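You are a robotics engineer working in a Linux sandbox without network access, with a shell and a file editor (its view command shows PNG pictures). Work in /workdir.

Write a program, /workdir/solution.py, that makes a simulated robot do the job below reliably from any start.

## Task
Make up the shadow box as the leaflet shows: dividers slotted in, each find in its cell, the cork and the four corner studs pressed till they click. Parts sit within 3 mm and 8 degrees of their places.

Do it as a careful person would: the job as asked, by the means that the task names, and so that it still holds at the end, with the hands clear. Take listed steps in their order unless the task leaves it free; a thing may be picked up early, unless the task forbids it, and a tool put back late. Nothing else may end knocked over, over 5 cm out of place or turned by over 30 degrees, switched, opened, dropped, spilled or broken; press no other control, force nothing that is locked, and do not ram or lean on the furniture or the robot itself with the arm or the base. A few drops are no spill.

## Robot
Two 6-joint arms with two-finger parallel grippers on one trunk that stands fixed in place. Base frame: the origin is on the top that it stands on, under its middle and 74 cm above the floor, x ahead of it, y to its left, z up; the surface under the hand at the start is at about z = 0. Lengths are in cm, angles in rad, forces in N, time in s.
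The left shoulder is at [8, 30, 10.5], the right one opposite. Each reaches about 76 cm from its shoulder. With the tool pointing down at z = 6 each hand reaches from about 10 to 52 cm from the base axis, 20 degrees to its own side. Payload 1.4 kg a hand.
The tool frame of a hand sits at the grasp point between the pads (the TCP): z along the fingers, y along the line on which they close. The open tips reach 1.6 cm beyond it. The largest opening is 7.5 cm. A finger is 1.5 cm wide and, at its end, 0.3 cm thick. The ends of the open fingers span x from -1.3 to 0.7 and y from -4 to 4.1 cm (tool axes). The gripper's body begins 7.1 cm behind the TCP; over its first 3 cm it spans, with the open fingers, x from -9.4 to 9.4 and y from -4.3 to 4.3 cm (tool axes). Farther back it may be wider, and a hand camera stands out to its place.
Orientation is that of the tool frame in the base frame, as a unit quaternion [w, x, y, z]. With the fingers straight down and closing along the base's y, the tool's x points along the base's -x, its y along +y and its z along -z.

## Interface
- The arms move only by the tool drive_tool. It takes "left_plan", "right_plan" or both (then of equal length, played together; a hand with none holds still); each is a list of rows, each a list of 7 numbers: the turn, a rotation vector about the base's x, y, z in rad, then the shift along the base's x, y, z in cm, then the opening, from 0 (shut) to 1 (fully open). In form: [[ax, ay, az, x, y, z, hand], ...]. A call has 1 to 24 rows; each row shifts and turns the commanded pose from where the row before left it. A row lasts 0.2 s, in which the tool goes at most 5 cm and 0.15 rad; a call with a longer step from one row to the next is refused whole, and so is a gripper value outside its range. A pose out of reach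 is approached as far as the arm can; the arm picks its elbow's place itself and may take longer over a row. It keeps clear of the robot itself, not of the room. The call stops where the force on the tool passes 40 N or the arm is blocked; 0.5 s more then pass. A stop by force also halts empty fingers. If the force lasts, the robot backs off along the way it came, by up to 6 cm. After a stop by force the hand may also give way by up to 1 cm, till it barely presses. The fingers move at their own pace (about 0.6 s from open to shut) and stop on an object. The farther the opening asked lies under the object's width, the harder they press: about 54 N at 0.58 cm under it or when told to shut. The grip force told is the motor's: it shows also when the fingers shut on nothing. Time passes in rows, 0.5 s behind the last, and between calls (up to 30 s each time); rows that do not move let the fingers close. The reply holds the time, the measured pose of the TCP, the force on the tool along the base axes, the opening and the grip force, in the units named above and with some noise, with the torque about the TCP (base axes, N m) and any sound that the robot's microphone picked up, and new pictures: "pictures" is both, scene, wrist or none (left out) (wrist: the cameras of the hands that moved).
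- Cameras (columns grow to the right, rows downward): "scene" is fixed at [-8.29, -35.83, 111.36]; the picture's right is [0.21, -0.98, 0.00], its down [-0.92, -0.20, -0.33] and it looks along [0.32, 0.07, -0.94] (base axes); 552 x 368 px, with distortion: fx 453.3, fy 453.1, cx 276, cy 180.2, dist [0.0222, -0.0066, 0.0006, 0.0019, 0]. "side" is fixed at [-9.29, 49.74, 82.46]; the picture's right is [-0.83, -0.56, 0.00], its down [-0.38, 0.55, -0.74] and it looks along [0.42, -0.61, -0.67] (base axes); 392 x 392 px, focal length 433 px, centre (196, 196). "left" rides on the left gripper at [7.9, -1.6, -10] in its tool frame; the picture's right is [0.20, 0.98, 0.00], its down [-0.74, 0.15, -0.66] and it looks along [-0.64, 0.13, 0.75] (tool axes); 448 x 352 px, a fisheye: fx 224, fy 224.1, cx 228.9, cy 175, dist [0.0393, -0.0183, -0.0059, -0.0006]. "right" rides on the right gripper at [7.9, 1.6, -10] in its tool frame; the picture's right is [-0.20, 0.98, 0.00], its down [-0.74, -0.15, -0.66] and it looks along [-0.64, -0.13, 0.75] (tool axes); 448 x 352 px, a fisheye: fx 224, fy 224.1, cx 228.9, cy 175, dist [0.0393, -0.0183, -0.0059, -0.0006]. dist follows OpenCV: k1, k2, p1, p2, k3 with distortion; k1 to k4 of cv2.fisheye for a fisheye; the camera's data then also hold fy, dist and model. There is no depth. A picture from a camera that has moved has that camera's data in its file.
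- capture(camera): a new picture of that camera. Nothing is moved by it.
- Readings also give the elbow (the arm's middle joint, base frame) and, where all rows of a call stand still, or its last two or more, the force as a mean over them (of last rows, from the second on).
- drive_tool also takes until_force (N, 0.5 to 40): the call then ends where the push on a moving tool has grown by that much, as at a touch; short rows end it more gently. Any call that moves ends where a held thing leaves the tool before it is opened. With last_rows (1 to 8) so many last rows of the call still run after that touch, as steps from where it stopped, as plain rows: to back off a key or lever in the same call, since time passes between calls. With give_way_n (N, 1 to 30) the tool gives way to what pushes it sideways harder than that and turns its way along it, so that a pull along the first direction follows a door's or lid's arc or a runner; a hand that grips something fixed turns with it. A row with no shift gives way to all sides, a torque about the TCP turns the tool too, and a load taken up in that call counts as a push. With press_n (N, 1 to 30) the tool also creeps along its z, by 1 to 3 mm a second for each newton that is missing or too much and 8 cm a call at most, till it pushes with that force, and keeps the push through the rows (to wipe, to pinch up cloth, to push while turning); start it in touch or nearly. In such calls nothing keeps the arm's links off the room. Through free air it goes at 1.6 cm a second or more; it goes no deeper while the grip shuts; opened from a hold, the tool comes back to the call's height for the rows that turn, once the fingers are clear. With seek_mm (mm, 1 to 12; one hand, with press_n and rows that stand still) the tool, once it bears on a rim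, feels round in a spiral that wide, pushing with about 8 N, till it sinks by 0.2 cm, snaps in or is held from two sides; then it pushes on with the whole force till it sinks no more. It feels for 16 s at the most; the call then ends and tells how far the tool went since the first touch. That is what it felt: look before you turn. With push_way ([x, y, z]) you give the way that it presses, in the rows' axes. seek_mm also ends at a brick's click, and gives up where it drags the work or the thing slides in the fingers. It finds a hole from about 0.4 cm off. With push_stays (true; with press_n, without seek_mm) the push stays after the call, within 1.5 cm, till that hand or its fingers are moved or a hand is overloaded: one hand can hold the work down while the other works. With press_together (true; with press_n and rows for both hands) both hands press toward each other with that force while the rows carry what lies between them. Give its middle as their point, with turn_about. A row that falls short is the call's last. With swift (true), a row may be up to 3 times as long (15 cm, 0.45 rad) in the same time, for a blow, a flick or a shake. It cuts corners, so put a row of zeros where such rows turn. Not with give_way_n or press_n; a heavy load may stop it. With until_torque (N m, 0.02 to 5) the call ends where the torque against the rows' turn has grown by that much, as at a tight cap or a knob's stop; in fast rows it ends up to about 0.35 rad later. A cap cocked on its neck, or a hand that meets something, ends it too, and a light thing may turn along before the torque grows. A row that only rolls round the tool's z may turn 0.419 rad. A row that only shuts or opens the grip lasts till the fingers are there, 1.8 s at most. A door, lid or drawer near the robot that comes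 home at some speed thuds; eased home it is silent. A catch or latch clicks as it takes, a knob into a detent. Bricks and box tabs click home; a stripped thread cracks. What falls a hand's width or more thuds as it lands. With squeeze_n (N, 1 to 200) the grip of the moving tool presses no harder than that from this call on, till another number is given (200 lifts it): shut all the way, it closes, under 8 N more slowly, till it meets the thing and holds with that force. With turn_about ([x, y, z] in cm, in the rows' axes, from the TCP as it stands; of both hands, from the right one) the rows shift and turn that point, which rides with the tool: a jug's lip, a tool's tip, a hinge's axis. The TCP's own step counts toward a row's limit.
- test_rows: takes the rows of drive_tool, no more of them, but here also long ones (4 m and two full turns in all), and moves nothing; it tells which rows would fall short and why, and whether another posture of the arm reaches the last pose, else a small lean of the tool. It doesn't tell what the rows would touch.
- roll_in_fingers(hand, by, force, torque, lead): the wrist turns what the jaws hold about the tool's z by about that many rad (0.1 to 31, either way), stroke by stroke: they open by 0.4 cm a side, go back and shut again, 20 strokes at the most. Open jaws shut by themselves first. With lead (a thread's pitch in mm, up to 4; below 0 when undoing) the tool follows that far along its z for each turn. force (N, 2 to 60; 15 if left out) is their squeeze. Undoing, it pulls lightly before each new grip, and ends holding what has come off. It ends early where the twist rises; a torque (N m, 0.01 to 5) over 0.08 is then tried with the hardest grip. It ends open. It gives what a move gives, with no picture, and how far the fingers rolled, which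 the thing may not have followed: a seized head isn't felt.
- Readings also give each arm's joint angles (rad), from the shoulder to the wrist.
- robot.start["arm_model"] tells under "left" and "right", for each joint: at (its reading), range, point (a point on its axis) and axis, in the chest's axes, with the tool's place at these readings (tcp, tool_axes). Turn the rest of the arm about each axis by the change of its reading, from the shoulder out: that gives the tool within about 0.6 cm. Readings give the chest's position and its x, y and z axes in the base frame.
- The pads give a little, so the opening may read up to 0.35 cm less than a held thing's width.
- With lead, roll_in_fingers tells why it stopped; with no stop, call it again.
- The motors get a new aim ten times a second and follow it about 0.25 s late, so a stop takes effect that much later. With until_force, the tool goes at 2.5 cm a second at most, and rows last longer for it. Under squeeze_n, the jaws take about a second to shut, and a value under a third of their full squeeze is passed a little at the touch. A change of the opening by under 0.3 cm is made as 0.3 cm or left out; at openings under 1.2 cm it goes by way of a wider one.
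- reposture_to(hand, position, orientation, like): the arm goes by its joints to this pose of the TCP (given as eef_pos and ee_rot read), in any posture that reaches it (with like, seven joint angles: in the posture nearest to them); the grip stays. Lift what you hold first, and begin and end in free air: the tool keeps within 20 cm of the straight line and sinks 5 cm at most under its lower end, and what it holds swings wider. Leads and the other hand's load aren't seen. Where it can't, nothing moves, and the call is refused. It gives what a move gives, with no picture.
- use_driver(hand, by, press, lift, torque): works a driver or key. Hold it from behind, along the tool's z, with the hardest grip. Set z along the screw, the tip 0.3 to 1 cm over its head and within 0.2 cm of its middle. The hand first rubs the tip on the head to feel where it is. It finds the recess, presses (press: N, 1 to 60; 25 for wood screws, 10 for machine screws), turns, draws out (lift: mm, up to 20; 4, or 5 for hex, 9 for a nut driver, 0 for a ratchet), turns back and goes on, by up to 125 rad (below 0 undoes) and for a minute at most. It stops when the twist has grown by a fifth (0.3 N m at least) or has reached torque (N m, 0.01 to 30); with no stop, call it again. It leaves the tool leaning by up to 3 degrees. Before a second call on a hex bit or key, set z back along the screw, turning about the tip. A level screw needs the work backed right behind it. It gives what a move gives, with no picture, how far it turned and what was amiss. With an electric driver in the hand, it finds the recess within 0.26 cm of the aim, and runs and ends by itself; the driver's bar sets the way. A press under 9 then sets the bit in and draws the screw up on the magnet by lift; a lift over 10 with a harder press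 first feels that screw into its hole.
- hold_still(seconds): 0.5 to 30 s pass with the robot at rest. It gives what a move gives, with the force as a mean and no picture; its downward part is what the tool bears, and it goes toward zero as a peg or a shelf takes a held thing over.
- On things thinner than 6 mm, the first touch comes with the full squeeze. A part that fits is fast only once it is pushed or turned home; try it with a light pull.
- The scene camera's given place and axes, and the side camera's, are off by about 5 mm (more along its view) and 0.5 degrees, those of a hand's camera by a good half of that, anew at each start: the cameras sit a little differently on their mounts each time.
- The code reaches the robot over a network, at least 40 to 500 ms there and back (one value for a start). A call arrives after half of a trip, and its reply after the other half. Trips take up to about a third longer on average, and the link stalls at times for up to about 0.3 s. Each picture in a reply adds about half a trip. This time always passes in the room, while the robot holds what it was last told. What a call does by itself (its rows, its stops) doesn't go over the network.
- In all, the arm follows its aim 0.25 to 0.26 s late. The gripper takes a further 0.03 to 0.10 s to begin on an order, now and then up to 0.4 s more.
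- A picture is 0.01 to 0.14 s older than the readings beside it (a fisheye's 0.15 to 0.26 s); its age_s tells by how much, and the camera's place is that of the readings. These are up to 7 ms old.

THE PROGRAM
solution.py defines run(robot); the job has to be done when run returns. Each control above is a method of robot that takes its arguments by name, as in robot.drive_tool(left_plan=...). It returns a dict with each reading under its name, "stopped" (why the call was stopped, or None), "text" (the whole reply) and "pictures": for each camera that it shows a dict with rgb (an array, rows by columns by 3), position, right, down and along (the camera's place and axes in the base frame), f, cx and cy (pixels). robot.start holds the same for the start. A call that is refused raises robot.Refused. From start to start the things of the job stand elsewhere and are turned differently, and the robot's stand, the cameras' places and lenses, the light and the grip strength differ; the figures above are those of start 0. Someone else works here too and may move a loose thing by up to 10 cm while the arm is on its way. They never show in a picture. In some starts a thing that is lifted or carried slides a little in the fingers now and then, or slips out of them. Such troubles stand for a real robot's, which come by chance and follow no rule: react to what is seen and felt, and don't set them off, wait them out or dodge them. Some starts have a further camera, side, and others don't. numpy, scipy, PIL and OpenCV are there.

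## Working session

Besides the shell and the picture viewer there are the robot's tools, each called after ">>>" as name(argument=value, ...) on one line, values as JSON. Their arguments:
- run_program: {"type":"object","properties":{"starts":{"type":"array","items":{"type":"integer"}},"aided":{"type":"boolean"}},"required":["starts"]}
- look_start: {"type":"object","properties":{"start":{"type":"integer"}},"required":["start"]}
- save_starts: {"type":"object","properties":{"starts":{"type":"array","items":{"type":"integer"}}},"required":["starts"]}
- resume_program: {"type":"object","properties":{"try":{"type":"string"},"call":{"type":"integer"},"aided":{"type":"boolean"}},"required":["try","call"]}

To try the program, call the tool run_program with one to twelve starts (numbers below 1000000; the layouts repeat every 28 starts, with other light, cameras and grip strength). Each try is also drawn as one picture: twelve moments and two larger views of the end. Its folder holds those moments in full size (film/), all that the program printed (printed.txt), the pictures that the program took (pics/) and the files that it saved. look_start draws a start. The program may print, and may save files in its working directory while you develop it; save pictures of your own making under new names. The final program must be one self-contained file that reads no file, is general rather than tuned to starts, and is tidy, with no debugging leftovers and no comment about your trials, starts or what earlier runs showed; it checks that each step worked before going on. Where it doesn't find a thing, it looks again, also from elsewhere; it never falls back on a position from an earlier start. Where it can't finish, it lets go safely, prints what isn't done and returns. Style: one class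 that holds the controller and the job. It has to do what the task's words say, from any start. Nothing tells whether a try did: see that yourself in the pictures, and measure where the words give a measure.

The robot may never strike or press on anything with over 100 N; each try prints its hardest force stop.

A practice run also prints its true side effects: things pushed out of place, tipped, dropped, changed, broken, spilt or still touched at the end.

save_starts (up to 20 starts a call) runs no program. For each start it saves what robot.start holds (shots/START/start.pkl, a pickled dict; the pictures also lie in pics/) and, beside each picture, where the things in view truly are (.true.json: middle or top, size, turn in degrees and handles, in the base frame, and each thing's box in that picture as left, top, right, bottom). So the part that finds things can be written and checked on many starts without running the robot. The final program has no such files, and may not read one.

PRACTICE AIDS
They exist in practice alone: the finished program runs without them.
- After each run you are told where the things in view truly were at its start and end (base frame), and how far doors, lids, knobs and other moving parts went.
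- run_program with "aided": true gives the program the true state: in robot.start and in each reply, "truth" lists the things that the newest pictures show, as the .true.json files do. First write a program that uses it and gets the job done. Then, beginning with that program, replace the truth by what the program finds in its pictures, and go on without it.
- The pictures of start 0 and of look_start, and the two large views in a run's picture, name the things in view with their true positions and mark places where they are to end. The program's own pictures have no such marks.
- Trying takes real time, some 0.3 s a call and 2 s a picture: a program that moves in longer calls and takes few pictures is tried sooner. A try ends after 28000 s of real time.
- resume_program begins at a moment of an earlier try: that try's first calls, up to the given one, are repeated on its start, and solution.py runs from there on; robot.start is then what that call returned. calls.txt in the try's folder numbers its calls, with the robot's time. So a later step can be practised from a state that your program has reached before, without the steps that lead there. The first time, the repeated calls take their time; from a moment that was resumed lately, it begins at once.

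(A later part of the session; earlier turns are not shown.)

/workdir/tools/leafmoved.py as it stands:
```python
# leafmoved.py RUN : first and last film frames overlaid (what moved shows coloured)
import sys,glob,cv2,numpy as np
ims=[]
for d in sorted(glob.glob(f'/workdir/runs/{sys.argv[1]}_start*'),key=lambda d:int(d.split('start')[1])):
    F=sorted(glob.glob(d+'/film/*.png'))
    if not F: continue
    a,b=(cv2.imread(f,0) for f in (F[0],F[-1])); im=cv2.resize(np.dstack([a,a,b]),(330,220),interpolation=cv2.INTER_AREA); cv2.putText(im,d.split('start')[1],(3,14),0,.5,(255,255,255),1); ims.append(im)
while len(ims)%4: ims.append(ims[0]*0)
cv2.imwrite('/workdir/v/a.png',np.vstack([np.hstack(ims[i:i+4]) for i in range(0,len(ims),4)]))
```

>>> run_program(starts=[247,248,249,250,251,252,253,254,255,256,257,258])

```text
start 247: the program ran to its end; ended at 860 s after 459 calls; force stops 0; side effects: none; picture: runs/039_start247/film.png
truly, at the start (base frame, cm): shadow box middle [28.0, 0.0, 2.1], turned -90.0 degrees; red spool middle [23.4, -32.0, 1.4], turned -180.0 degrees; teal spool middle [35.7, -30.6, 1.4], turned -148.0 degrees; tiny bottle middle [38.8, -13.5, 1.6], turned 17.0 degrees; large cog middle [40.0, -0.3, 0.4], turned 26.0 degrees; small cog middle [9.4, -11.9, 0.4], turned 156.0 degrees; large disc bead middle [13.3, -46.7, 0.4], turned -137.0 degrees; small disc bead middle [22.3, -22.4, 0.4], turned 68.0 degrees; domino middle [33.3, -18.1, 0.5], turned 86.0 degrees; resin mask middle [36.6, -37.2, 0.5], turned -164.0 degrees; thimble middle [13.2, -5.5, 1.1], turned -106.0 degrees; long divider middle [21.5, 28.3, 1.8], turned -90.0 degrees; short divider middle [26.0, 28.3, 1.8], turned -90.0 degrees; short divider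 middle [30.5, 28.3, 1.8], turned -90.0 degrees; short divider middle [35.0, 28.3, 1.8], turned -90.0 degrees; cork middle [30.9, -26.7, 0.7], turned -129.0 degrees
truly, at the end (base frame, cm): shadow box middle [28.0, 0.0, 2.1], turned -90.0 degrees; red spool middle [31.1, 9.0, 2.0], turned -60.0 degrees; teal spool middle [24.9, -9.0, 2.0], turned -143.0 degrees; tiny bottle middle [31.2, -3.0, 2.2], turned 75.0 degrees; large cog middle [31.1, -9.0, 2.6], turned 39.0 degrees; small cog middle [31.2, -9.0, 3.4], turned 127.0 degrees; large disc bead middle [24.9, 9.0, 2.6], turned 11.0 degrees; small disc bead middle [24.8, 9.0, 3.4], turned -159.0 degrees; domino middle [24.9, 3.0, 2.7], turned 90.0 degrees; resin mask middle [31.2, 3.0, 2.9], turned -90.0 degrees; thimble middle [24.8, -3.1, 2.7], turned 178.0 degrees; long divider middle [28.0, 0.0, 1.9], turned -90.0 degrees; short divider middle [28.0, 6.0, 1.9], turned 0.0 degrees; short divider middle [28.0, 0.0, 1.9], turned 0.0 degrees; short divider middle [28.0, -6.0, 1.9], turned 0.0 degrees; cork middle [31.2, -3.0, 3.9], turned -116.0 degrees
missing 0 [] unseen [] loose []

start 248: the program ran to its end; ended at 984 s after 567 calls; force stops 0; side effects: none; picture: runs/039_start248/film.png
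truly, at the start (base frame, cm): shadow box middle [31.0, 9.2, 2.1], turned -165.0 degrees; red spool middle [7.6, -5.7, 1.4], turned -179.0 degrees; teal spool middle [34.6, -35.3, 1.4], turned 61.0 degrees; tiny bottle middle [28.0, -27.1, 1.6], turned -170.0 degrees; large cog middle [5.0, -15.7, 0.4], turned 15.0 degrees; small cog middle [17.0, -35.3, 0.4], turned 18.0 degrees; large disc bead middle [36.9, -28.6, 0.4], turned -81.0 degrees; small disc bead middle [39.9, -34.3, 0.4], turned -43.0 degrees; domino middle [26.2, -18.2, 0.5], turned -154.0 degrees; resin mask middle [35.1, -12.1, 0.5], turned -79.0 degrees; thimble middle [31.2, 26.4, 1.1], turned -143.0 degrees; long divider middle [23.0, 38.5, 1.8], turned -94.0 degrees; short divider middle [26.0, 38.3, 1.8], turned -90.0 degrees; short divider middle [30.5, 38.3, 1.8], turned -90.0 degrees; short divider middle [35.0, 38.3, 1.8], turned -90.0 degrees; cork middle [25.6, -5.6, 0.7], turned 168.0 degrees
truly, at the end (base frame, cm): shadow box middle [31.0, 9.2, 2.1], turned -165.0 degrees; red spool middle [40.5, 8.5, 2.0], turned -94.0 degrees; teal spool middle [21.5, 10.0, 2.0], turned 177.0 degrees; tiny bottle middle [28.9, 5.4, 2.2], turned -173.0 degrees; large cog middle [23.1, 3.8, 2.6], turned 15.0 degrees; small cog middle [23.1, 3.8, 3.4], turned -56.0 degrees; large disc bead middle [38.9, 14.5, 2.6], turned -22.0 degrees; small disc bead middle [38.9, 14.5, 3.4], turned 15.0 degrees; domino middle [33.1, 13.0, 2.7], turned -165.0 degrees; resin mask middle [34.8, 6.9, 2.9], turned -165.0 degrees; thimble middle [27.2, 11.6, 2.7], turned 155.0 degrees; long divider middle [31.0, 9.2, 1.9], turned -165.0 degrees; short divider middle [25.2, 7.7, 1.9], turned 105.0 degrees; short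 divider middle [31.0, 9.2, 1.9], turned 105.0 degrees; short divider middle [36.8, 10.7, 1.9], turned 105.0 degrees; cork middle [28.9, 5.4, 3.9], turned -135.0 degrees
missing 0 [] unseen [] loose []

start 249: the program ran to its end; ended at 960 s after 532 calls; force stops 0; side effects: none; picture: runs/039_start249/film.png
truly, at the start (base frame, cm): shadow box middle [31.4, 12.4, 2.1], turned -93.0 degrees; red spool middle [34.0, -22.4, 1.4], turned -61.0 degrees; teal spool middle [44.7, -17.5, 1.4], turned -4.0 degrees; tiny bottle middle [32.6, -4.2, 1.6], turned -90.0 degrees; large cog middle [24.3, -18.1, 0.4], turned -58.0 degrees; small cog middle [45.3, 0.8, 0.4], turned 105.0 degrees; large disc bead middle [24.0, -10.8, 0.4], turned -92.0 degrees; small disc bead middle [35.6, -30.3, 0.4], turned 128.0 degrees; domino middle [18.7, 5.6, 0.5], turned 149.0 degrees; resin mask middle [11.3, 10.3, 0.5], turned -10.0 degrees; thimble middle [13.5, -9.7, 1.1], turned 145.0 degrees; long divider middle [21.5, 38.3, 1.8], turned -90.0 degrees; short divider middle [26.0, 38.3, 1.8], turned -90.0 degrees; short divider middle [30.5, 38.3, 1.8], turned -90.0 degrees; short divider middle [35.0, 38.3, 1.8], turned -90.0 degrees; cork middle [29.5, -9.1, 0.7], turned -109.0 degrees
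truly, at the end (base frame, cm): shadow box middle [31.5, 12.4, 2.1], turned -93.0 degrees; red spool middle [35.0, 21.2, 2.0], turned -4.0 degrees; teal spool middle [27.9, 3.5, 2.0], turned 69.0 degrees; tiny bottle middle [34.5, 9.3, 2.2], turned -48.0 degrees; large cog middle [34.1, 3.3, 2.6], turned -39.0 degrees; small cog middle [34.1, 3.3, 3.4], turned 55.0 degrees; large disc bead middle [28.7, 21.6, 2.6], turned -20.0 degrees; small disc bead middle [28.8, 21.6, 3.4], turned -167.0 degrees; domino middle [28.4, 15.6, 2.7], turned -93.0 degrees; resin mask middle [34.8, 15.2, 2.9], turned -93.0 degrees; thimble middle [28.1, 9.6, 2.7], turned -98.0 degrees; long divider middle [31.5, 12.5, 1.9], turned 87.0 degrees; short divider middle [31.2, 6.5, 1.9], turned 177.0 degrees; short divider middle [31.5, 12.4, 1.9], turned 177.0 degrees; short divider middle [31.8, 18.4, 1.9], turned 177.0 degrees; cork middle [34.5, 9.3, 3.9], turned -82.0 degrees
missing 0 [] unseen [] loose []

start 250: the program ran to its end; ended at 1047 s after 501 calls; force stops 0; side effects: none; picture: runs/039_start250/film.png
truly, at the start (base frame, cm): shadow box middle [24.0, 9.9, 2.1], turned -89.0 degrees; red spool middle [26.8, -8.1, 1.4], turned 56.0 degrees; teal spool middle [30.4, -22.2, 1.4], turned 118.0 degrees; tiny bottle middle [31.2, -11.8, 1.6], turned -9.0 degrees; large cog middle [22.3, -30.3, 0.4], turned 64.0 degrees; small cog middle [8.4, -12.6, 0.4], turned 30.0 degrees; large disc bead middle [42.6, -6.3, 0.4], turned -30.0 degrees; small disc bead middle [45.8, -22.7, 0.4], turned 149.0 degrees; domino middle [41.0, 1.8, 0.5], turned 91.0 degrees; resin mask middle [37.0, -7.1, 0.5], turned -13.0 degrees; thimble middle [9.6,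 0.5, 1.1], turned -130.0 degrees; long divider middle [21.5, 38.3, 1.8], turned -90.0 degrees; short divider middle [26.0, 38.3, 1.8], turned -90.0 degrees; short divider middle [30.5, 38.3, 1.8], turned -90.0 degrees; short divider middle [35.0, 38.3, 1.8], turned -90.0 degrees; cork middle [43.0, -28.7, 0.7], turned -3.0 degrees
truly, at the end (base frame, cm): shadow box middle [24.0, 9.9, 2.1], turned -89.0 degrees; red spool middle [27.0, 19.1, 2.0], turned 72.0 degrees; teal spool middle [21.1, 0.8, 2.0], turned 106.0 degrees; tiny bottle middle [27.3, 7.0, 2.2], turned -52.0 degrees; large cog middle [27.4, 1.0, 2.6], turned 169.0 degrees; small cog middle [27.4, 1.1, 3.4], turned 20.0 degrees; large disc bead middle [20.7, 18.8, 2.6], turned 31.0 degrees; small disc bead middle [20.8, 18.8, 3.4], turned -164.0 degrees; domino middle [20.8, 12.8, 2.7], turned 91.0 degrees; resin mask middle [27.2, 13.0, 2.9], turned -89.0 degrees; thimble middle [21.0, 6.8, 2.7], turned -173.0 degrees; long divider middle [24.0, 10.0, 1.9], turned 91.0 degrees; short divider middle [24.2, 4.0, 1.9], turned -179.0 degrees; short divider middle [24.1, 10.0, 1.9], turned -179.0 degrees; short divider middle [24.0, 16.0, 1.9], turned -179.0 degrees; cork middle [27.3, 7.0, 3.9], turned -3.0 degrees
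missing 0 [] unseen [] loose []

start 251: the program ran to its end; ended at 900 s after 516 calls; force stops 0; side effects: none; picture: runs/039_start251/film.png
truly, at the start (base frame, cm): shadow box middle [26.0, -26.3, 2.1], turned -56.0 degrees; red spool middle [67.6, -31.7, 1.4], turned -66.0 degrees; teal spool middle [48.7, -27.6, 1.4], turned -65.0 degrees; tiny bottle middle [49.5, -10.4, 1.6], turned 75.0 degrees; large cog middle [68.4, -38.3, 0.4], turned 117.0 degrees; small cog middle [62.5, -25.6, 0.4], turned -141.0 degrees; large disc bead middle [47.1, -33.6, 0.4], turned 56.0 degrees; small disc bead middle [45.1, -13.2, 0.4], turned 163.0 degrees; domino middle [35.0, -14.4, 0.5], turned -169.0 degrees; resin mask middle [39.6, -48.3, 0.5], turned -16.0 degrees; thimble middle [63.9, -42.1, 1.1], turned 135.0 degrees; long divider middle [10.4, 0.8, 1.8], turned -48.0 degrees; short divider middle [12.5, 3.0, 1.8], turned -45.0 degrees; short divider middle [15.7, 6.2, 1.8], turned -45.0 degrees; short divider middle [18.9, 9.4, 1.8], turned -45.0 degrees; cork middle [41.2, -37.8, 0.7], turned -13.0 degrees
truly, at the end (base frame, cm): shadow box middle [25.8, -26.4, 2.1], turned -56.0 degrees; red spool middle [23.3, -17.2, 2.0], turned -7.0 degrees; teal spool middle [28.3, -35.6, 2.0], turned -55.0 degrees; tiny bottle middle [30.1, -27.2, 2.2], turned 78.0 degrees; large cog middle [33.5, -32.1, 2.6], turned 152.0 degrees; small cog middle [33.4, -32.1, 3.4], turned -162.0 degrees; large disc bead middle [18.2, -20.8, 2.6], turned 135.0 degrees; small disc bead middle [18.1, -20.7, 3.4], turned 164.0 degrees; domino middle [21.5, -25.7, 2.7], turned 124.0 degrees; resin mask middle [26.7, -22.2, 2.9], turned -56.0 degrees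; thimble middle [24.9, -30.7, 2.7], turned 86.0 degrees; long divider middle [25.8, -26.4, 1.9], turned -56.0 degrees; short divider middle [29.2, -31.4, 1.9], turned -146.0 degrees; short divider middle [25.8, -26.4, 1.9], turned -146.0 degrees; short divider middle [22.5, -21.5, 1.9], turned -146.0 degrees; cork middle [30.1, -27.2, 3.9], turned 34.0 degrees
missing 0 [] unseen [] loose []

start 252: the program ran to its end; ended at 880 s after 512 calls; force stops 0; side effects: none; picture: runs/039_start252/film.png
truly, at the start (base frame, cm): shadow box middle [27.9, -19.5, 2.1], turned -88.0 degrees; red spool middle [29.3, -36.9, 1.4], turned -178.0 degrees; teal spool middle [18.2, -36.5, 1.4], turned -89.0 degrees; tiny bottle middle [38.9, -15.5, 1.6], turned -158.0 degrees; large cog middle [48.0, -55.4, 0.4], turned -138.0 degrees; small cog middle [17.4, -43.7, 0.4], turned -81.0 degrees; large disc bead middle [31.9, -42.1, 0.4], turned 51.0 degrees; small disc bead middle [12.6, -66.0, 0.4], turned -165.0 degrees; domino middle [46.0, -65.8, 0.5], turned 180.0 degrees; resin mask middle [35.3, -63.5, 0.5], turned 118.0 degrees; thimble middle [23.2, -42.4, 1.1], turned -77.0 degrees; long divider middle [23.1, 8.6, 1.8], turned -89.0 degrees; short divider middle [26.0, 8.3, 1.8], turned -90.0 degrees; short divider middle [30.5, 8.3, 1.8], turned -90.0 degrees; short divider middle [35.0, 8.3, 1.8], turned -90.0 degrees; cork middle [50.2, -39.0, 0.7], turned 82.0 degrees
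truly, at the end (base frame, cm): shadow box middle [27.9, -19.5, 2.1], turned -88.0 degrees; red spool middle [30.7, -10.4, 2.0], turned -160.0 degrees; teal spool middle [25.2, -28.7, 2.0], turned -11.0 degrees; tiny bottle middle [31.3, -22.4, 2.2], turned 145.0 degrees; large cog middle [31.4, -28.4, 2.6], turned -164.0 degrees; small cog middle [31.4, -28.4, 3.4], turned 22.0 degrees; large disc bead middle [24.4, -10.7, 2.6], turned 173.0 degrees; small disc bead middle [24.5, -10.7, 3.4], turned -41.0 degrees; domino middle [24.7, -16.6, 2.7], turned -87.0 degrees; resin mask middle [30.9, -16.3, 2.9], turned -87.0 degrees; thimble middle [25.0, -22.7, 2.7], turned -44.0 degrees; long divider middle [28.0, -19.6, 1.9], turned -88.0 degrees; short divider middle [27.9, -19.6, 1.9], turned -178.0 degrees; short divider middle [28.2, -25.5, 1.9], turned -178.0 degrees; short divider middle [27.7, -13.5, 1.9], turned -178.0 degrees; cork middle [31.3, -22.4, 3.9], turned 116.0 degrees
missing 0 [] unseen [] loose []

start 253: the program ran to its end; ended at 1503 s after 658 calls; force stops 0; side effects: none; picture: runs/039_start253/film.png
truly, at the start (base frame, cm): shadow box middle [27.8, -9.9, 2.1], turned -92.0 degrees; red spool middle [32.1, -44.3, 1.4], turned 150.0 degrees; teal spool middle [20.8, -27.9, 1.4], turned 121.0 degrees; tiny bottle middle [41.1, 4.2, 1.6], turned -145.0 degrees; large cog middle [31.4, -39.3, 0.4], turned -89.0 degrees; small cog middle [28.6, -50.9, 0.4], turned -105.0 degrees; large disc bead middle [11.4, -44.5, 0.4], turned 68.0 degrees; small disc bead middle [22.2, -35.6, 0.4], turned -174.0 degrees; domino middle [39.5, -9.2, 0.5], turned 63.0 degrees; resin mask middle [41.8, -17.1, 0.5], turned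 170.0 degrees; thimble middle [15.9, -6.2, 1.1], turned 158.0 degrees; long divider middle [21.5, 18.3, 1.8], turned -90.0 degrees; short divider middle [26.0, 18.3, 1.8], turned -90.0 degrees; short divider middle [30.5, 18.3, 1.8], turned -90.0 degrees; short divider middle [35.0, 18.3, 1.8], turned -90.0 degrees; cork middle [16.5, -29.9, 0.7], turned -82.0 degrees
truly, at the end (base frame, cm): shadow box middle [27.8, -9.8, 2.1], turned -92.0 degrees; red spool middle [31.3, -1.0, 2.0], turned 177.0 degrees; teal spool middle [24.3, -18.8, 2.0], turned 60.0 degrees; tiny bottle middle [30.8, -13.0, 2.2], turned -136.0 degrees; large cog middle [30.6, -19.0, 2.6], turned -15.0 degrees; small cog middle [30.7, -18.9, 3.4], turned -21.0 degrees; large disc bead middle [25.0, -0.8, 2.6], turned -174.0 degrees; small disc bead middle [25.0, -0.8, 3.4], turned -132.0 degrees; domino middle [24.8, -6.7, 2.7], turned 89.0 degrees; resin mask middle [31.1, -6.9, 2.9], turned -93.0 degrees; thimble middle [24.5, -12.8, 2.7], turned 79.0 degrees; long divider middle [27.8, -9.8, 1.9], turned -92.0 degrees; short divider middle [27.6, -15.9, 1.9], turned 178.0 degrees; short divider middle [28.0, -3.8, 1.9], turned -2.0 degrees; short divider middle [27.8, -9.8, 1.9], turned -2.0 degrees; cork middle [30.8, -13.0, 3.9], turned -41.0 degrees
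missing 0 [] unseen [] loose []

start 254: the program ran to its end; ended at 922 s after 479 calls; force stops 0; side effects: none; picture: runs/039_start254/film.png
truly, at the start (base frame, cm): shadow box middle [28.7, 10.5, 2.1], turned -92.0 degrees; red spool middle [26.5, -32.5, 1.4], turned -137.0 degrees; teal spool middle [50.0, -23.4, 1.4], turned -62.0 degrees; tiny bottle middle [39.7, 2.9, 1.6], turned 103.0 degrees; large cog middle [37.4, -7.5, 0.4], turned 106.0 degrees; small cog middle [40.4, 16.3, 0.4], turned -178.0 degrees; large disc bead middle [31.4, -26.9, 0.4], turned -2.0 degrees; small disc bead middle [30.2, -12.0, 0.4], turned 65.0 degrees; domino middle [5.0, -8.3, 0.5], turned 33.0 degrees; resin mask middle [12.8, -19.1, 0.5], turned -108.0 degrees; thimble middle [15.3, -1.9, 1.1], turned -98.0 degrees; long divider middle [21.5, 38.3, 1.8], turned -90.0 degrees; short divider middle [26.0, 38.3, 1.8], turned -90.0 degrees; short divider middle [30.5, 38.3, 1.8], turned -90.0 degrees; short divider middle [35.0, 38.3, 1.8], turned -90.0 degrees; cork middle [36.4, -23.9, 0.7], turned -25.0 degrees
truly, at the end (base frame, cm): shadow box middle [28.7, 10.5, 2.1], turned -92.0 degrees; red spool middle [32.1, 19.3, 2.0], turned -36.0 degrees; teal spool middle [25.3, 1.5, 2.0], turned -13.0 degrees; tiny bottle middle [31.8, 7.4, 2.2], turned -16.0 degrees; large cog middle [31.7, 1.4, 2.6], turned 115.0 degrees; small cog middle [31.7, 1.3, 3.4], turned 125.0 degrees; large disc bead middle [25.8, 19.5, 2.6], turned 73.0 degrees; small disc bead middle [25.8, 19.6, 3.4], turned 172.0 degrees; domino middle [25.7, 13.5, 2.7], turned -92.0 degrees; resin mask middle [32.0, 13.4, 2.9], turned -91.0 degrees; thimble middle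 [25.4, 7.5, 2.7], turned -112.0 degrees; long divider middle [28.7, 10.5, 1.9], turned 88.0 degrees; short divider middle [28.6, 4.5, 1.9], turned 178.0 degrees; short divider middle [28.9, 16.5, 1.9], turned 178.0 degrees; short divider middle [28.7, 10.5, 1.9], turned 179.0 degrees; cork middle [31.8, 7.4, 3.9], turned 6.0 degrees
missing 0 [] unseen [] loose []

start 255: the program ran to its end; ended at 919 s after 512 calls; force stops 0; side effects: none; picture: runs/039_start255/film.png
truly, at the start (base frame, cm): shadow box middle [27.6, 14.9, 2.1], turned -90.0 degrees; red spool middle [15.5, -5.3, 1.4], turned 179.0 degrees; teal spool middle [36.4, -21.3, 1.4], turned -14.0 degrees; tiny bottle middle [16.0, 9.9, 1.6], turned 37.0 degrees; large cog middle [27.7, -16.5, 0.4], turned -53.0 degrees; small cog middle [8.7, 4.5, 0.4], turned 60.0 degrees; large disc bead middle [31.5, -3.1, 0.4], turned -15.0 degrees; small disc bead middle [14.3, -13.4, 0.4], turned 54.0 degrees; domino middle [5.7, -7.2, 0.5], turned -176.0 degrees; resin mask middle [37.3, -9.8, 0.5], turned 54.0 degrees; thimble middle [50.2, -6.9, 1.1], turned 161.0 degrees; long divider middle [22.9, 43.4, 1.8], turned -86.0 degrees; short divider middle [26.0, 43.3, 1.8], turned -90.0 degrees; short divider middle [30.5, 43.3, 1.8], turned -90.0 degrees; short divider middle [35.0, 43.3, 1.8], turned -90.0 degrees; cork middle [19.3, -22.1, 0.7], turned 24.0 degrees
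truly, at the end (base frame, cm): shadow box middle [27.6, 14.9, 2.1], turned -90.0 degrees; red spool middle [30.7, 24.0, 2.0], turned -106.0 degrees; teal spool middle [24.5, 5.9, 2.0], turned 28.0 degrees; tiny bottle middle [30.8, 11.9, 2.2], turned 9.0 degrees; large cog middle [30.8, 5.9, 2.6], turned -38.0 degrees; small cog middle [30.8, 6.0, 3.4], turned -17.0 degrees; large disc bead middle [24.4, 23.9, 2.6], turned 32.0 degrees; small disc bead middle [24.4, 23.9, 3.4], turned 89.0 degrees; domino middle [24.5, 17.9, 2.7], turned -89.0 degrees; resin mask middle [30.8, 17.9, 2.9], turned -90.0 degrees; thimble middle [24.5, 11.8, 2.7], turned -168.0 degrees; long divider middle [27.6, 15.0, 1.9], turned 90.0 degrees; short divider middle [27.7, 9.0, 1.9], turned -180.0 degrees; short divider middle [27.7, 15.0, 1.9], turned -180.0 degrees; short divider middle [27.6, 21.0, 1.9], turned -180.0 degrees; cork middle [30.8, 11.9, 3.9], turned -50.0 degrees
missing 0 [] unseen [] loose []

start 256: the program ran to its end; ended at 971 s after 527 calls; force stops 0; side effects: none; picture: runs/039_start256/film.png
truly, at the start (base frame, cm): shadow box middle [21.3, -3.1, 2.1], turned 168.0 degrees; red spool middle [29.1, -34.9, 1.4], turned 165.0 degrees; teal spool middle [34.4, -38.1, 1.4], turned 19.0 degrees; tiny bottle middle [39.1, -40.8, 1.6], turned 62.0 degrees; large cog middle [33.8, -22.4, 0.4], turned 108.0 degrees; small cog middle [0.0, -36.8, 0.4], turned 82.0 degrees; large disc bead middle [26.1, -28.0, 0.4], turned 65.0 degrees; small disc bead middle [31.1, -44.5, 0.4], turned 128.0 degrees; domino middle [1.5, -14.5, 0.5], turned 55.0 degrees; resin mask middle [11.8, -21.2, 0.5], turned 14.0 degrees; thimble middle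 [23.8, -43.2, 1.1], turned 135.0 degrees; long divider middle [16.5, 23.3, 1.8], turned -90.0 degrees; short divider middle [21.0, 23.3, 1.8], turned -90.0 degrees; short divider middle [25.5, 23.3, 1.8], turned -90.0 degrees; short divider middle [30.0, 23.3, 1.8], turned -90.0 degrees; cork middle [22.7, -48.5, 0.7], turned 8.0 degrees
truly, at the end (base frame, cm): shadow box middle [21.3, -3.1, 2.1], turned 168.0 degrees; red spool middle [29.5, -8.0, 2.0], turned -103.0 degrees; teal spool middle [13.2, 1.9, 2.0], turned 146.0 degrees; tiny bottle middle [17.8, -5.5, 2.2], turned 140.0 degrees; large cog middle [11.8, -4.4, 2.6], turned -88.0 degrees; small cog middle [11.8, -4.4, 3.4], turned -155.0 degrees; large disc bead middle [30.8, -1.9, 2.6], turned 52.0 degrees; small disc bead middle [30.8, -1.8, 3.4], turned -169.0 degrees; domino middle [24.9, -0.6, 2.7], turned 168.0 degrees; resin mask middle [23.6, -6.7, 2.9], turned 169.0 degrees; thimble middle [19.1, 0.6, 2.7], turned -102.0 degrees; long divider middle [21.3, -3.1, 1.9], turned 168.0 degrees; short divider middle [21.3, -3.1, 1.9], turned -102.0 degrees; short divider middle [15.4, -1.9, 1.9], turned -102.0 degrees; short divider middle [27.1, -4.2, 1.9], turned -102.0 degrees; cork middle [17.8, -5.5, 3.9], turned 145.0 degrees
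missing 0 [] unseen [] loose []

start 257: the program ran to its end; ended at 899 s after 501 calls; force stops 0; side effects: none; picture: runs/039_start257/film.png
truly, at the start (base frame, cm): shadow box middle [27.2, 6.8, 2.1], turned -178.0 degrees; red spool middle [28.2, -12.7, 1.4], turned 13.0 degrees; teal spool middle [13.3, -42.0, 1.4], turned 62.0 degrees; large cog middle [28.4, -33.9, 0.4], turned 122.0 degrees; small cog middle [29.7, -6.8, 0.4], turned -56.0 degrees; large disc bead middle [39.9, -18.0, 0.4], turned 34.0 degrees; small disc bead middle [19.4, -4.9, 0.4], turned -59.0 degrees; domino middle [38.7, -28.3, 0.5], turned -64.0 degrees; resin mask middle [5.9, -9.5, 0.5], turned 22.0 degrees; thimble middle [15.4, -31.4, 1.1], turned 170.0 degrees; long divider middle [21.5, 28.3, 1.8], turned -90.0 degrees; short divider middle [26.0, 28.3, 1.8], turned -90.0 degrees; short divider middle [30.5, 28.3, 1.8], turned -90.0 degrees; short divider middle [35.0, 28.3, 1.8], turned -90.0 degrees; cork middle [34.1, -11.3, 0.7], turned 51.0 degrees; corner stud middle [33.1, 17.3, 0.5], turned -60.0 degrees
truly, at the end (base frame, cm): shadow box middle [27.2, 6.8, 2.1], turned -177.0 degrees; red spool middle [36.3, 4.1, 2.0], turned 31.0 degrees; teal spool middle [18.0, 9.5, 2.0], turned 164.0 degrees; tiny bottle middle [24.3, 3.5, 2.2], turned 43.0 degrees; large cog middle [18.3, 3.2, 2.6], turned -74.0 degrees; small cog middle [18.3, 3.2, 3.4], turned 1.0 degrees; large disc bead middle [36.0, 10.3, 2.6], turned 63.0 degrees; small disc bead middle [36.1, 10.4, 3.4], turned -14.0 degrees; domino middle [30.1, 10.1, 2.7], turned 3.0 degrees; resin mask middle [30.4, 3.8, 2.9], turned -177.0 degrees; thimble middle [24.0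, 9.7, 2.7], turned 66.0 degrees; long divider middle [27.2, 6.8, 1.9], turned 3.0 degrees; short divider middle [27.2, 6.8, 1.9], turned -87.0 degrees; short divider middle [21.2, 6.5, 1.9], turned -87.0 degrees; short divider middle [33.2, 7.0, 1.9], turned -87.0 degrees; cork middle [24.3, 3.5, 3.9], turned 82.0 degrees
missing 0 [] unseen [] loose []

start 258: the program ran to its end; ended at 1068 s after 487 calls; force stops 0; side effects: none; picture: runs/039_start258/film.png
truly, at the start (base frame, cm): shadow box middle [26.7, 13.8, 2.1], turned -87.0 degrees; red spool middle [41.5, -5.6, 1.4], turned 55.0 degrees; teal spool middle [38.5, 5.6, 1.4], turned 151.0 degrees; tiny bottle middle [25.4, -19.7, 1.6], turned 15.0 degrees; large cog middle [33.6, -17.0, 0.4], turned 167.0 degrees; small cog middle [27.3, -25.1, 0.4], turned -169.0 degrees; large disc bead middle [6.9, 5.6, 0.4], turned 78.0 degrees; small disc bead middle [12.3, -20.3, 0.4], turned 12.0 degrees; domino middle [23.8, -9.9, 0.5], turned 157.0 degrees; resin mask middle [35.0, -8.9, 0.5], turned -34.0 degrees; thimble middle [15.8, 6.6, 1.1], turned -57.0 degrees; long divider middle [21.5, 43.3, 1.8], turned -90.0 degrees; short divider middle [26.0, 43.3, 1.8], turned -90.0 degrees; short divider middle [30.5, 43.3, 1.8], turned -90.0 degrees; short divider middle [35.0, 43.3, 1.8], turned -90.0 degrees; cork middle [41.7, 21.8, 0.7], turned 79.0 degrees
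truly, at the end (base frame, cm): shadow box middle [26.7, 13.8, 2.1], turned -87.0 degrees; red spool middle [29.4, 22.9, 2.0], turned 103.0 degrees; teal spool middle [24.0, 4.7, 2.0], turned 123.0 degrees; tiny bottle middle [30.0, 11.0, 2.2], turned 48.0 degrees; large cog middle [30.3, 4.9, 2.6], turned -163.0 degrees; small cog middle [30.3, 4.9, 3.4], turned -49.0 degrees; large disc bead middle [23.0, 22.6, 2.6], turned 66.0 degrees; small disc bead middle [23.0, 22.5, 3.4], turned 34.0 degrees; domino middle [23.4, 16.6, 2.7], turned -87.0 degrees; resin mask middle [29.6, 17.0, 2.9], turned -87.0 degrees; thimble middle [23.7, 10.7, 2.7], turned 21.0 degrees; long divider middle [26.7, 13.8, 1.9], turned 93.0 degrees; short divider middle [27.0, 7.8, 1.9], turned -177.0 degrees; short divider middle [26.7, 13.8, 1.9], turned -177.0 degrees; short divider middle [26.4, 19.8, 1.9], turned -177.0 degrees; cork middle [30.0, 11.0, 3.9], turned 126.0 degrees
missing 0 [] unseen [] loose []
```

```bash
cd /workdir; python tools/sum.py 039 | cut -c1-260; python tools/leafmoved.py 039; for s in 253 258 250; do echo == $s; grep -E "PLAN|LOOK|LOSE|SET_DOWN|MISTRUST|SHOVE|MISPLACED|REGRIP|STOCK|EXC" runs/039_start$s/log.txt | cut -c1-105 | awk '{t=substr($2,2)+0; if (t-p>75 || $3!="PLAN") {if(!pr)print last; print; pr=1} else pr=0; p=t; last=$0}' | head -30; done
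```

```text
== 039_start247
 #51 long divider left lean 0 hold 1.5 cost 1.4 w0.4/2.4 lead 0 gap 5.3 from [21 28] to [27 -0] | w; taps1
 #126 short divider left lean 0 hold -2.3 cost 1.5 w0.4/2.4 lead 0 gap 16.3 from [34 28] to [27 -6] | w
== 039_start248
 #179 red spool left lean 10  cost 2.3 w2.4/4.3 lead 0 gap 1.9 from [6 -6] to [39 7] | X:None ["left hand out of reach, approached as far as the arm can; taps1
 #256 large cog right lean 10  cost 2.1 w3.4/5.3 lead 0 gap 2.2 from [3 -16] to [22 3] | X:None ["right hand out of reach, approached as far as the arm ca; X:None ["right hand out of reach, approached as far as the arm ca; X:None ["right hand out of reach, app
 #291 small bead right lean 30  cost 2.1 w2.1/4.1 lead 0 gap 12.6 from [37 -36] to [38 13] | close False 0.0 6.5; pick False
 #301 small bead right lean 30  cost 2.1 w2.1/4.1 lead 0 gap 11.7 from [37 -36] to [38 13] | slid; w; unseen; taps2
 #332 small cog right lean 0  cost 1.3 w2.2/4.2 lead 0 gap 1.5 from [14 -36] to [22 3] | X:stopped in row 5 (right hand): the held thing left the tool; th; pick False; LOSE; LOOK_AGAIN
 #408 mask left lean 30  cost 3.6 w3.1/5.1 lead 0 gap 10.6 from [33 -13] to [34 6] | slid
 #499 corner stud left lean 20  cost 1.9 w1.2/3.2 lead 0 gap 16.0 from [43 27] to [44 5] | insert False; deliver -> False; SET_DOWN
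== 039_start249
 #47 long divider left lean 0 hold 1.5 cost 1.2 w0.4/2.4 lead 0 gap 8.8 from [23 38] to [32 12] | w
 #103 short divider left lean 0 hold 1.5 cost 1.0 w0.4/2.4 lead 0 gap 15.7 from [32 38] to [32 12] | w
 #276 large cog right lean 10  cost 1.7 w3.4/5.3 lead 0 gap 2.7 from [24 -18] to [35 3] | LOOK_AGAIN; pick False
   (+1 more)
 #304 small bead right lean 30  cost 2.4 w2.1/4.1 lead 0 gap 7.6 from [35 -31] to [30 21] | close False 0.0 34.0; pick False
== 039_start250
 #48 long divider left lean 0 hold 1.5 cost 1.1 w0.4/2.4 lead 0 gap 7.8 from [20 39] to [23 10] | w
 #100 short divider left lean 0 hold 1.5 cost 0.9 w0.4/2.4 lead 0 gap 15.1 from [29 39] to [23 10] | w
 #149 bottle right lean 0  cost 1.5 w2.0/4.0 lead 0 gap 10.5 from [30 -12] to [26 7] | LOOK_AGAIN; pick False
 #469 corner stud left lean 20  cost 3.5 w1.2/3.2 lead 0 gap 1.5 from [9 18] to [16 22] | unseen
== 039_start251
 #67 short divider right lean 0 hold -2.3 cost 1.0 w0.4/2.4 lead 0 gap 3.5 from [13 3] to [29 -32] | w
 #93 short divider right lean 0 hold 1.5 cost 0.9 w0.4/2.4 lead 0 gap 4.4 from [16 6] to [25 -27] | slid
 #113 short divider right lean 0 hold 1.5 cost 1.2 w0.4/2.4 lead 0 gap 4.8 from [19 9] to [22 -22] | slid; w; w; insert False; SQUARE_UP; w; taps1
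 #180 teal spool right lean 10  cost 1.2 w2.4/4.3 lead 0 gap 14.4 from [48 -29] to [28 -36] | LOOK_AGAIN; pick False
 #280 small bead right lean 0  cost 1.2 w2.1/4.1 lead 0 gap 18.4 from [45 -14] to [18 -21] | unseen
 #323 thimble right lean 38  cost 4.0 w1.8/3.8 lead 0 gap 18.8 from [63 -44] to [24 -31] | slid
 #378 corner stud right lean 10  cost 1.5 w1.2/3.2 lead 0 gap 12.9 from [31 -8] to [24 -13] | unseen
 #465 corner stud left lean 30  cost 6.9 w1.2/3.2 lead 3 gap 1.5 from [14 29] to [21 -2] relay | SET_DOWN
 #483 corner stud right lean 0  cost 2.4 w1.2/3.2 lead 0 gap 11.6 from [21 -2] to [13 -20] | slid
== 039_start252
 #120 short divider right lean 20 hold 1.6 cost 1.5 w0.4/2.4 lead 0 gap 16.9 from [35 9] to [28 -13] | slid
 #205 cork right lean 30  cost 12.5 w1.6/3.6 lead 0 gap 18.2 from [50 -39] to [25 -58] relay | SET_DOWN
 #268 large cog right lean 20  cost 2.1 w3.4/5.3 lead 0 gap 17.2 from [48 -55] to [31 -28] | taps1
 #358 domino right lean 30  cost 3.5 w2.2/4.2 lead 0 gap 19.6 from [46 -65] to [24 -16] | w
== 039_start253
 #51 long divider right lean 10 hold -4.2 cost 1.4 w0.4/2.4 lead 0 gap 7.0 from [22 18] to [27 -11] | w
 #135 short divider left lean 20 hold 1.6 cost 1.9 w0.4/2.4 lead 0 gap 16.5 from [35 18] to [28 -11] | w; taps1
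 #173 bottle right lean 20  cost 1.5 w2.0/4.0 lead 0 gap 17.4 from [41 3] to [31 -14] | w; w; w; w; w; w; w; w; w; w; w; w; w; insert False; deliver -> False; SET_DOWN; taps11
 #570 corner stud right lean 20  cost 1.9 w1.2/3.2 lead 0 gap 17.9 from [39 7] to [33 -23] | w; w; taps2
== 039_start254
 #49 long divider left lean 0 hold 1.5 cost 1.1 w0.4/2.4 lead 0 gap 7.6 from [19 39] to [28 11] | w
 #159 teal spool right lean 10  cost 1.7 w2.4/4.3 lead 0 gap 11.6 from [51 -22] to [25 2] | slid
 #347 mask right lean 20  cost 5.1 w3.1/4.4 lead 0 gap 1.2 from [13 -19] to [11 0] relay | SET_DOWN
 #404 corner stud left lean 10  cost 1.5 w1.2/3.2 lead 0 gap 2.7 from [16 26] to [21 23] | unseen
== 039_start255
 #47 long divider left lean 0 hold 1.5 cost 1.1 w0.4/2.4 lead 0 gap 11.4 from [23 44] to [28 15] | w
 #73 short divider left lean 0 hold -2.3 cost 1.1 w0.4/2.4 lead 0 gap 12.7 from [26 44] to [28 9] | w; slid; taps1
 #288 small bead left lean 0  cost 1.5 w2.1/4.1 lead 0 gap 5.1 from [15 -13] to [25 24] | w
 #352 domino left lean 0  cost 1.3 w2.2/4.2 lead 0 gap 1.6 from [6 -7] to [25 18] | w
 #375 mask right lean 0  cost 3.1 w3.1/5.1 lead 0 gap 18.1 from [38 -9] to [15 6] relay | SET_DOWN
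== 039_start256
 #87 short divider left lean 0 hold 1.5 cost 1.1 w0.4/2.4 lead 0 gap 6.0 from [21 23] to [21 -3] | w; w; taps1
 #278 small cog right lean 30  cost 11.2 w2.2/3.5 lead 0 gap 0.9 from [-0 -37] to [12 -4] | X:None ["right hand out of reach, approached as far as the arm ca; X:None ["right hand out of reach, approached as far as the arm ca; table None; pick False
 #328 domino left lean 20  cost 2.1 w2.2/4.2 lead 0 gap 1.7 from [1 -14] to [25 -1] | deliver -> False; SET_DOWN
 #346 domino right lean 20  cost 6.4 w2.2/3.5 lead 0 gap 0.6 from [-1 -12] to [25 -1] | 
 #355 domino left lean 20  cost 3.4 w2.2/4.2 lead 0 gap 2.5 from [-1 -12] to [43 40] relay | SET_DOWN
 #394 mask right lean 20  cost 6.7 w4.5/5.8 lead 0 gap 1.3 from [12 -22] to [11 -58] relay | SET_DOWN
== 039_start257
 #48 long divider left lean 0 hold -4.3 cost 1.6 w0.4/2.4 lead 0 gap 5.0 from [23 28] to [28 6] | w
 #75 short divider left lean 0 hold -2.3 cost 1.3 w0.4/2.4 lead 0 gap 13.6 from [32 28] to [22 6] | w
 #162 teal spool right lean 10  cost 1.4 w2.4/4.3 lead 0 gap 2.1 from [12 -43] to [19 9] | slid
 #284 small cog right lean 0  cost 1.0 w2.2/4.2 lead 0 gap 12.1 from [30 -8] to [19 3] | LOOK_AGAIN; pick False
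 #288 small cog right lean 0  cost 0.9 w2.2/4.2 lead 0 gap 9.9 from [23 -9] to [19 3] | slid
 #328 domino right lean 10  cost 1.3 w2.2/4.2 lead 0 gap 13.1 from [38 -30] to [31 9] | w
 #351 mask right lean 20  cost 7.0 w3.1/4.4 lead 0 gap 0.5 from [6 -9] to [19 -6] relay | SET_DOWN
 #440 corner stud left lean 10  cost 1.7 w1.2/3.2 lead 0 gap 13.2 from [49 30] to [40 13] | unseen
== 039_start258
 #273 small bead left lean 30  cost 2.8 w2.1/4.1 lead 0 gap 2.6 from [12 -20] to [24 22] | w
 #338 domino left lean 10  cost 1.5 w2.2/4.2 lead 0 gap 10.6 from [24 -10] to [24 16] | w
 #362 mask left lean 10  cost 2.8 w3.1/5.1 lead 0 gap 19.6 from [35 -9] to [30 17] | w; w
== 253

#51 t129 STOCK missing []
#51 t129 PLAN long divider right lean 10 hold -4.2 cost 1.4 w0.4/2.4 lead 0 gap 7.0 from [22 18] to [27 -
#79 t219 PLAN short divider left lean 10 hold 1.6 cost 1.3 w0.4/2.4 lead 0 gap 14.4 from [31 18] to [28 -
#135 t342 PLAN short divider left lean 20 hold 1.6 cost 1.9 w0.4/2.4 lead 0 gap 16.5 from [35 18] to [28 
#173 t426 PLAN bottle right lean 20  cost 1.5 w2.0/4.0 lead 0 gap 17.4 from [41 3] to [31 -14] 
#285 t706 SET_DOWN
#570 t1309 PLAN corner stud right lean 20  cost 1.9 w1.2/3.2 lead 0 gap 17.9 from [39 7] to [33 -23] 
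#622 t1424 PLAN corner stud right lean 20  cost 2.3 w1.2/3.2 lead 0 gap 18.3 from [44 -5] to [20 -22] 
== 258

#52 t126 STOCK missing []
#52 t126 PLAN long divider left lean 0 hold 1.5 cost 1.1 w0.4/2.4 lead 0 gap 10.3 from [22 43] to [27 13]
#76 t207 PLAN short divider left lean 0 hold -2.3 cost 1.1 w0.4/2.4 lead 0 gap 12.5 from [27 43] to [27 8
== 250

#48 t114 STOCK missing []
#48 t114 PLAN long divider left lean 0 hold 1.5 cost 1.1 w0.4/2.4 lead 0 gap 7.8 from [20 39] to [23 10] 
#77 t204 PLAN short divider left lean 0 hold -2.3 cost 1.1 w0.4/2.4 lead 0 gap 10.0 from [25 38] to [23 4
#149 t346 PLAN bottle right lean 0  cost 1.5 w2.0/4.0 lead 0 gap 10.5 from [30 -12] to [26 7] 
#154 t358 LOOK_AGAIN
```

View /workdir/v/a.png

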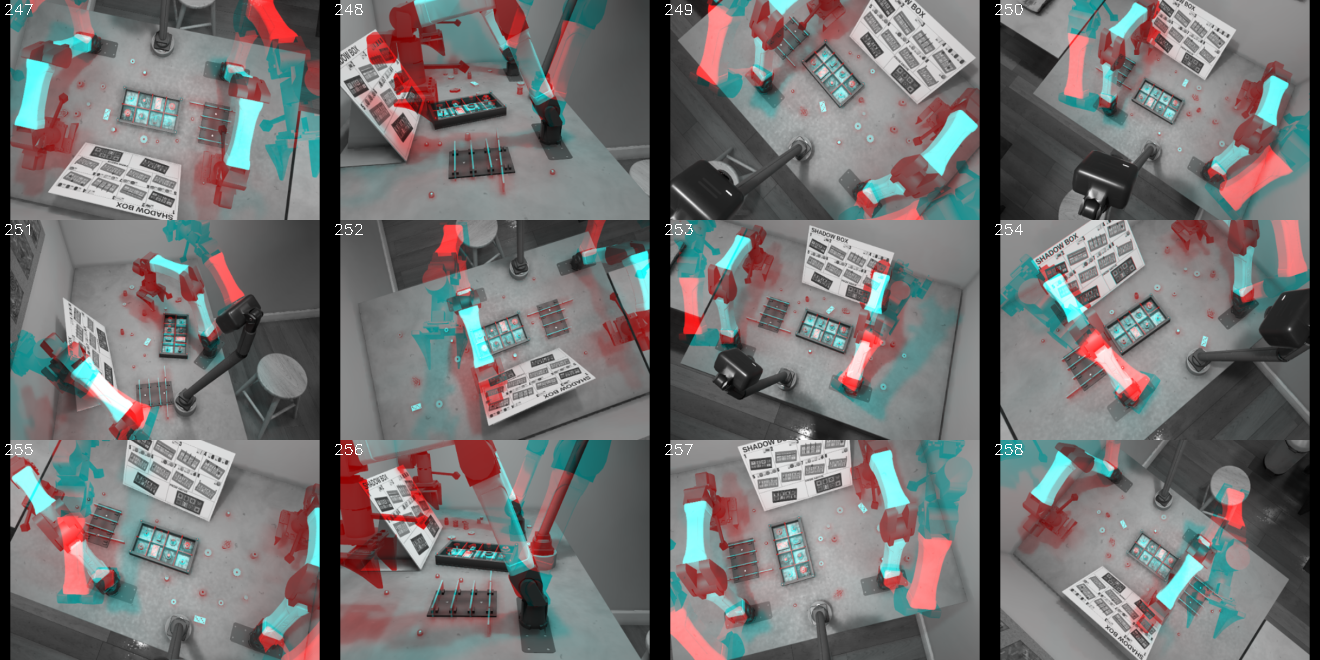

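```bash
cd /workdir; cat tools/build.sh; ls src; wc -l src/*.py final.py; diff -r src src_039 && echo same; ls runs | tail -3; cat tools/lg.sh
```

```text
#!/bin/bash
# the self-contained program
cd /workdir; cat src/[a-z]_*.py > final.py; python -m pyflakes final.py 2>/dev/null; python -c "import ast;ast.parse(open('final.py').read())"; wc final.py
a_geometry.py
b_arm.py
c_models.py
d_vision.py
e_things.py
f_search.py
m_job.py
n_find.py
o_plan.py
p_pick.py
q_put.py
r_work.py
    99 src/a_geometry.py
   128 src/b_arm.py
   107 src/c_models.py
   146 src/d_vision.py
   227 src/e_things.py
   203 src/f_search.py
   465 src/m_job.py
   131 src/n_find.py
   155 src/o_plan.py
   181 src/p_pick.py
   276 src/q_put.py
   154 src/r_work.py
  2272 final.py
  4544 total
same
039_start258
colours.pkl
guard.pkl
#!/bin/bash
# lg.sh RUN from to
awk -v a=$2 -v b=$3 '{n=substr($1,2)+0; if (n>=a && n<=b) print}' /workdir/runs/$1/log.txt | cut -c1-${4:-130}
```

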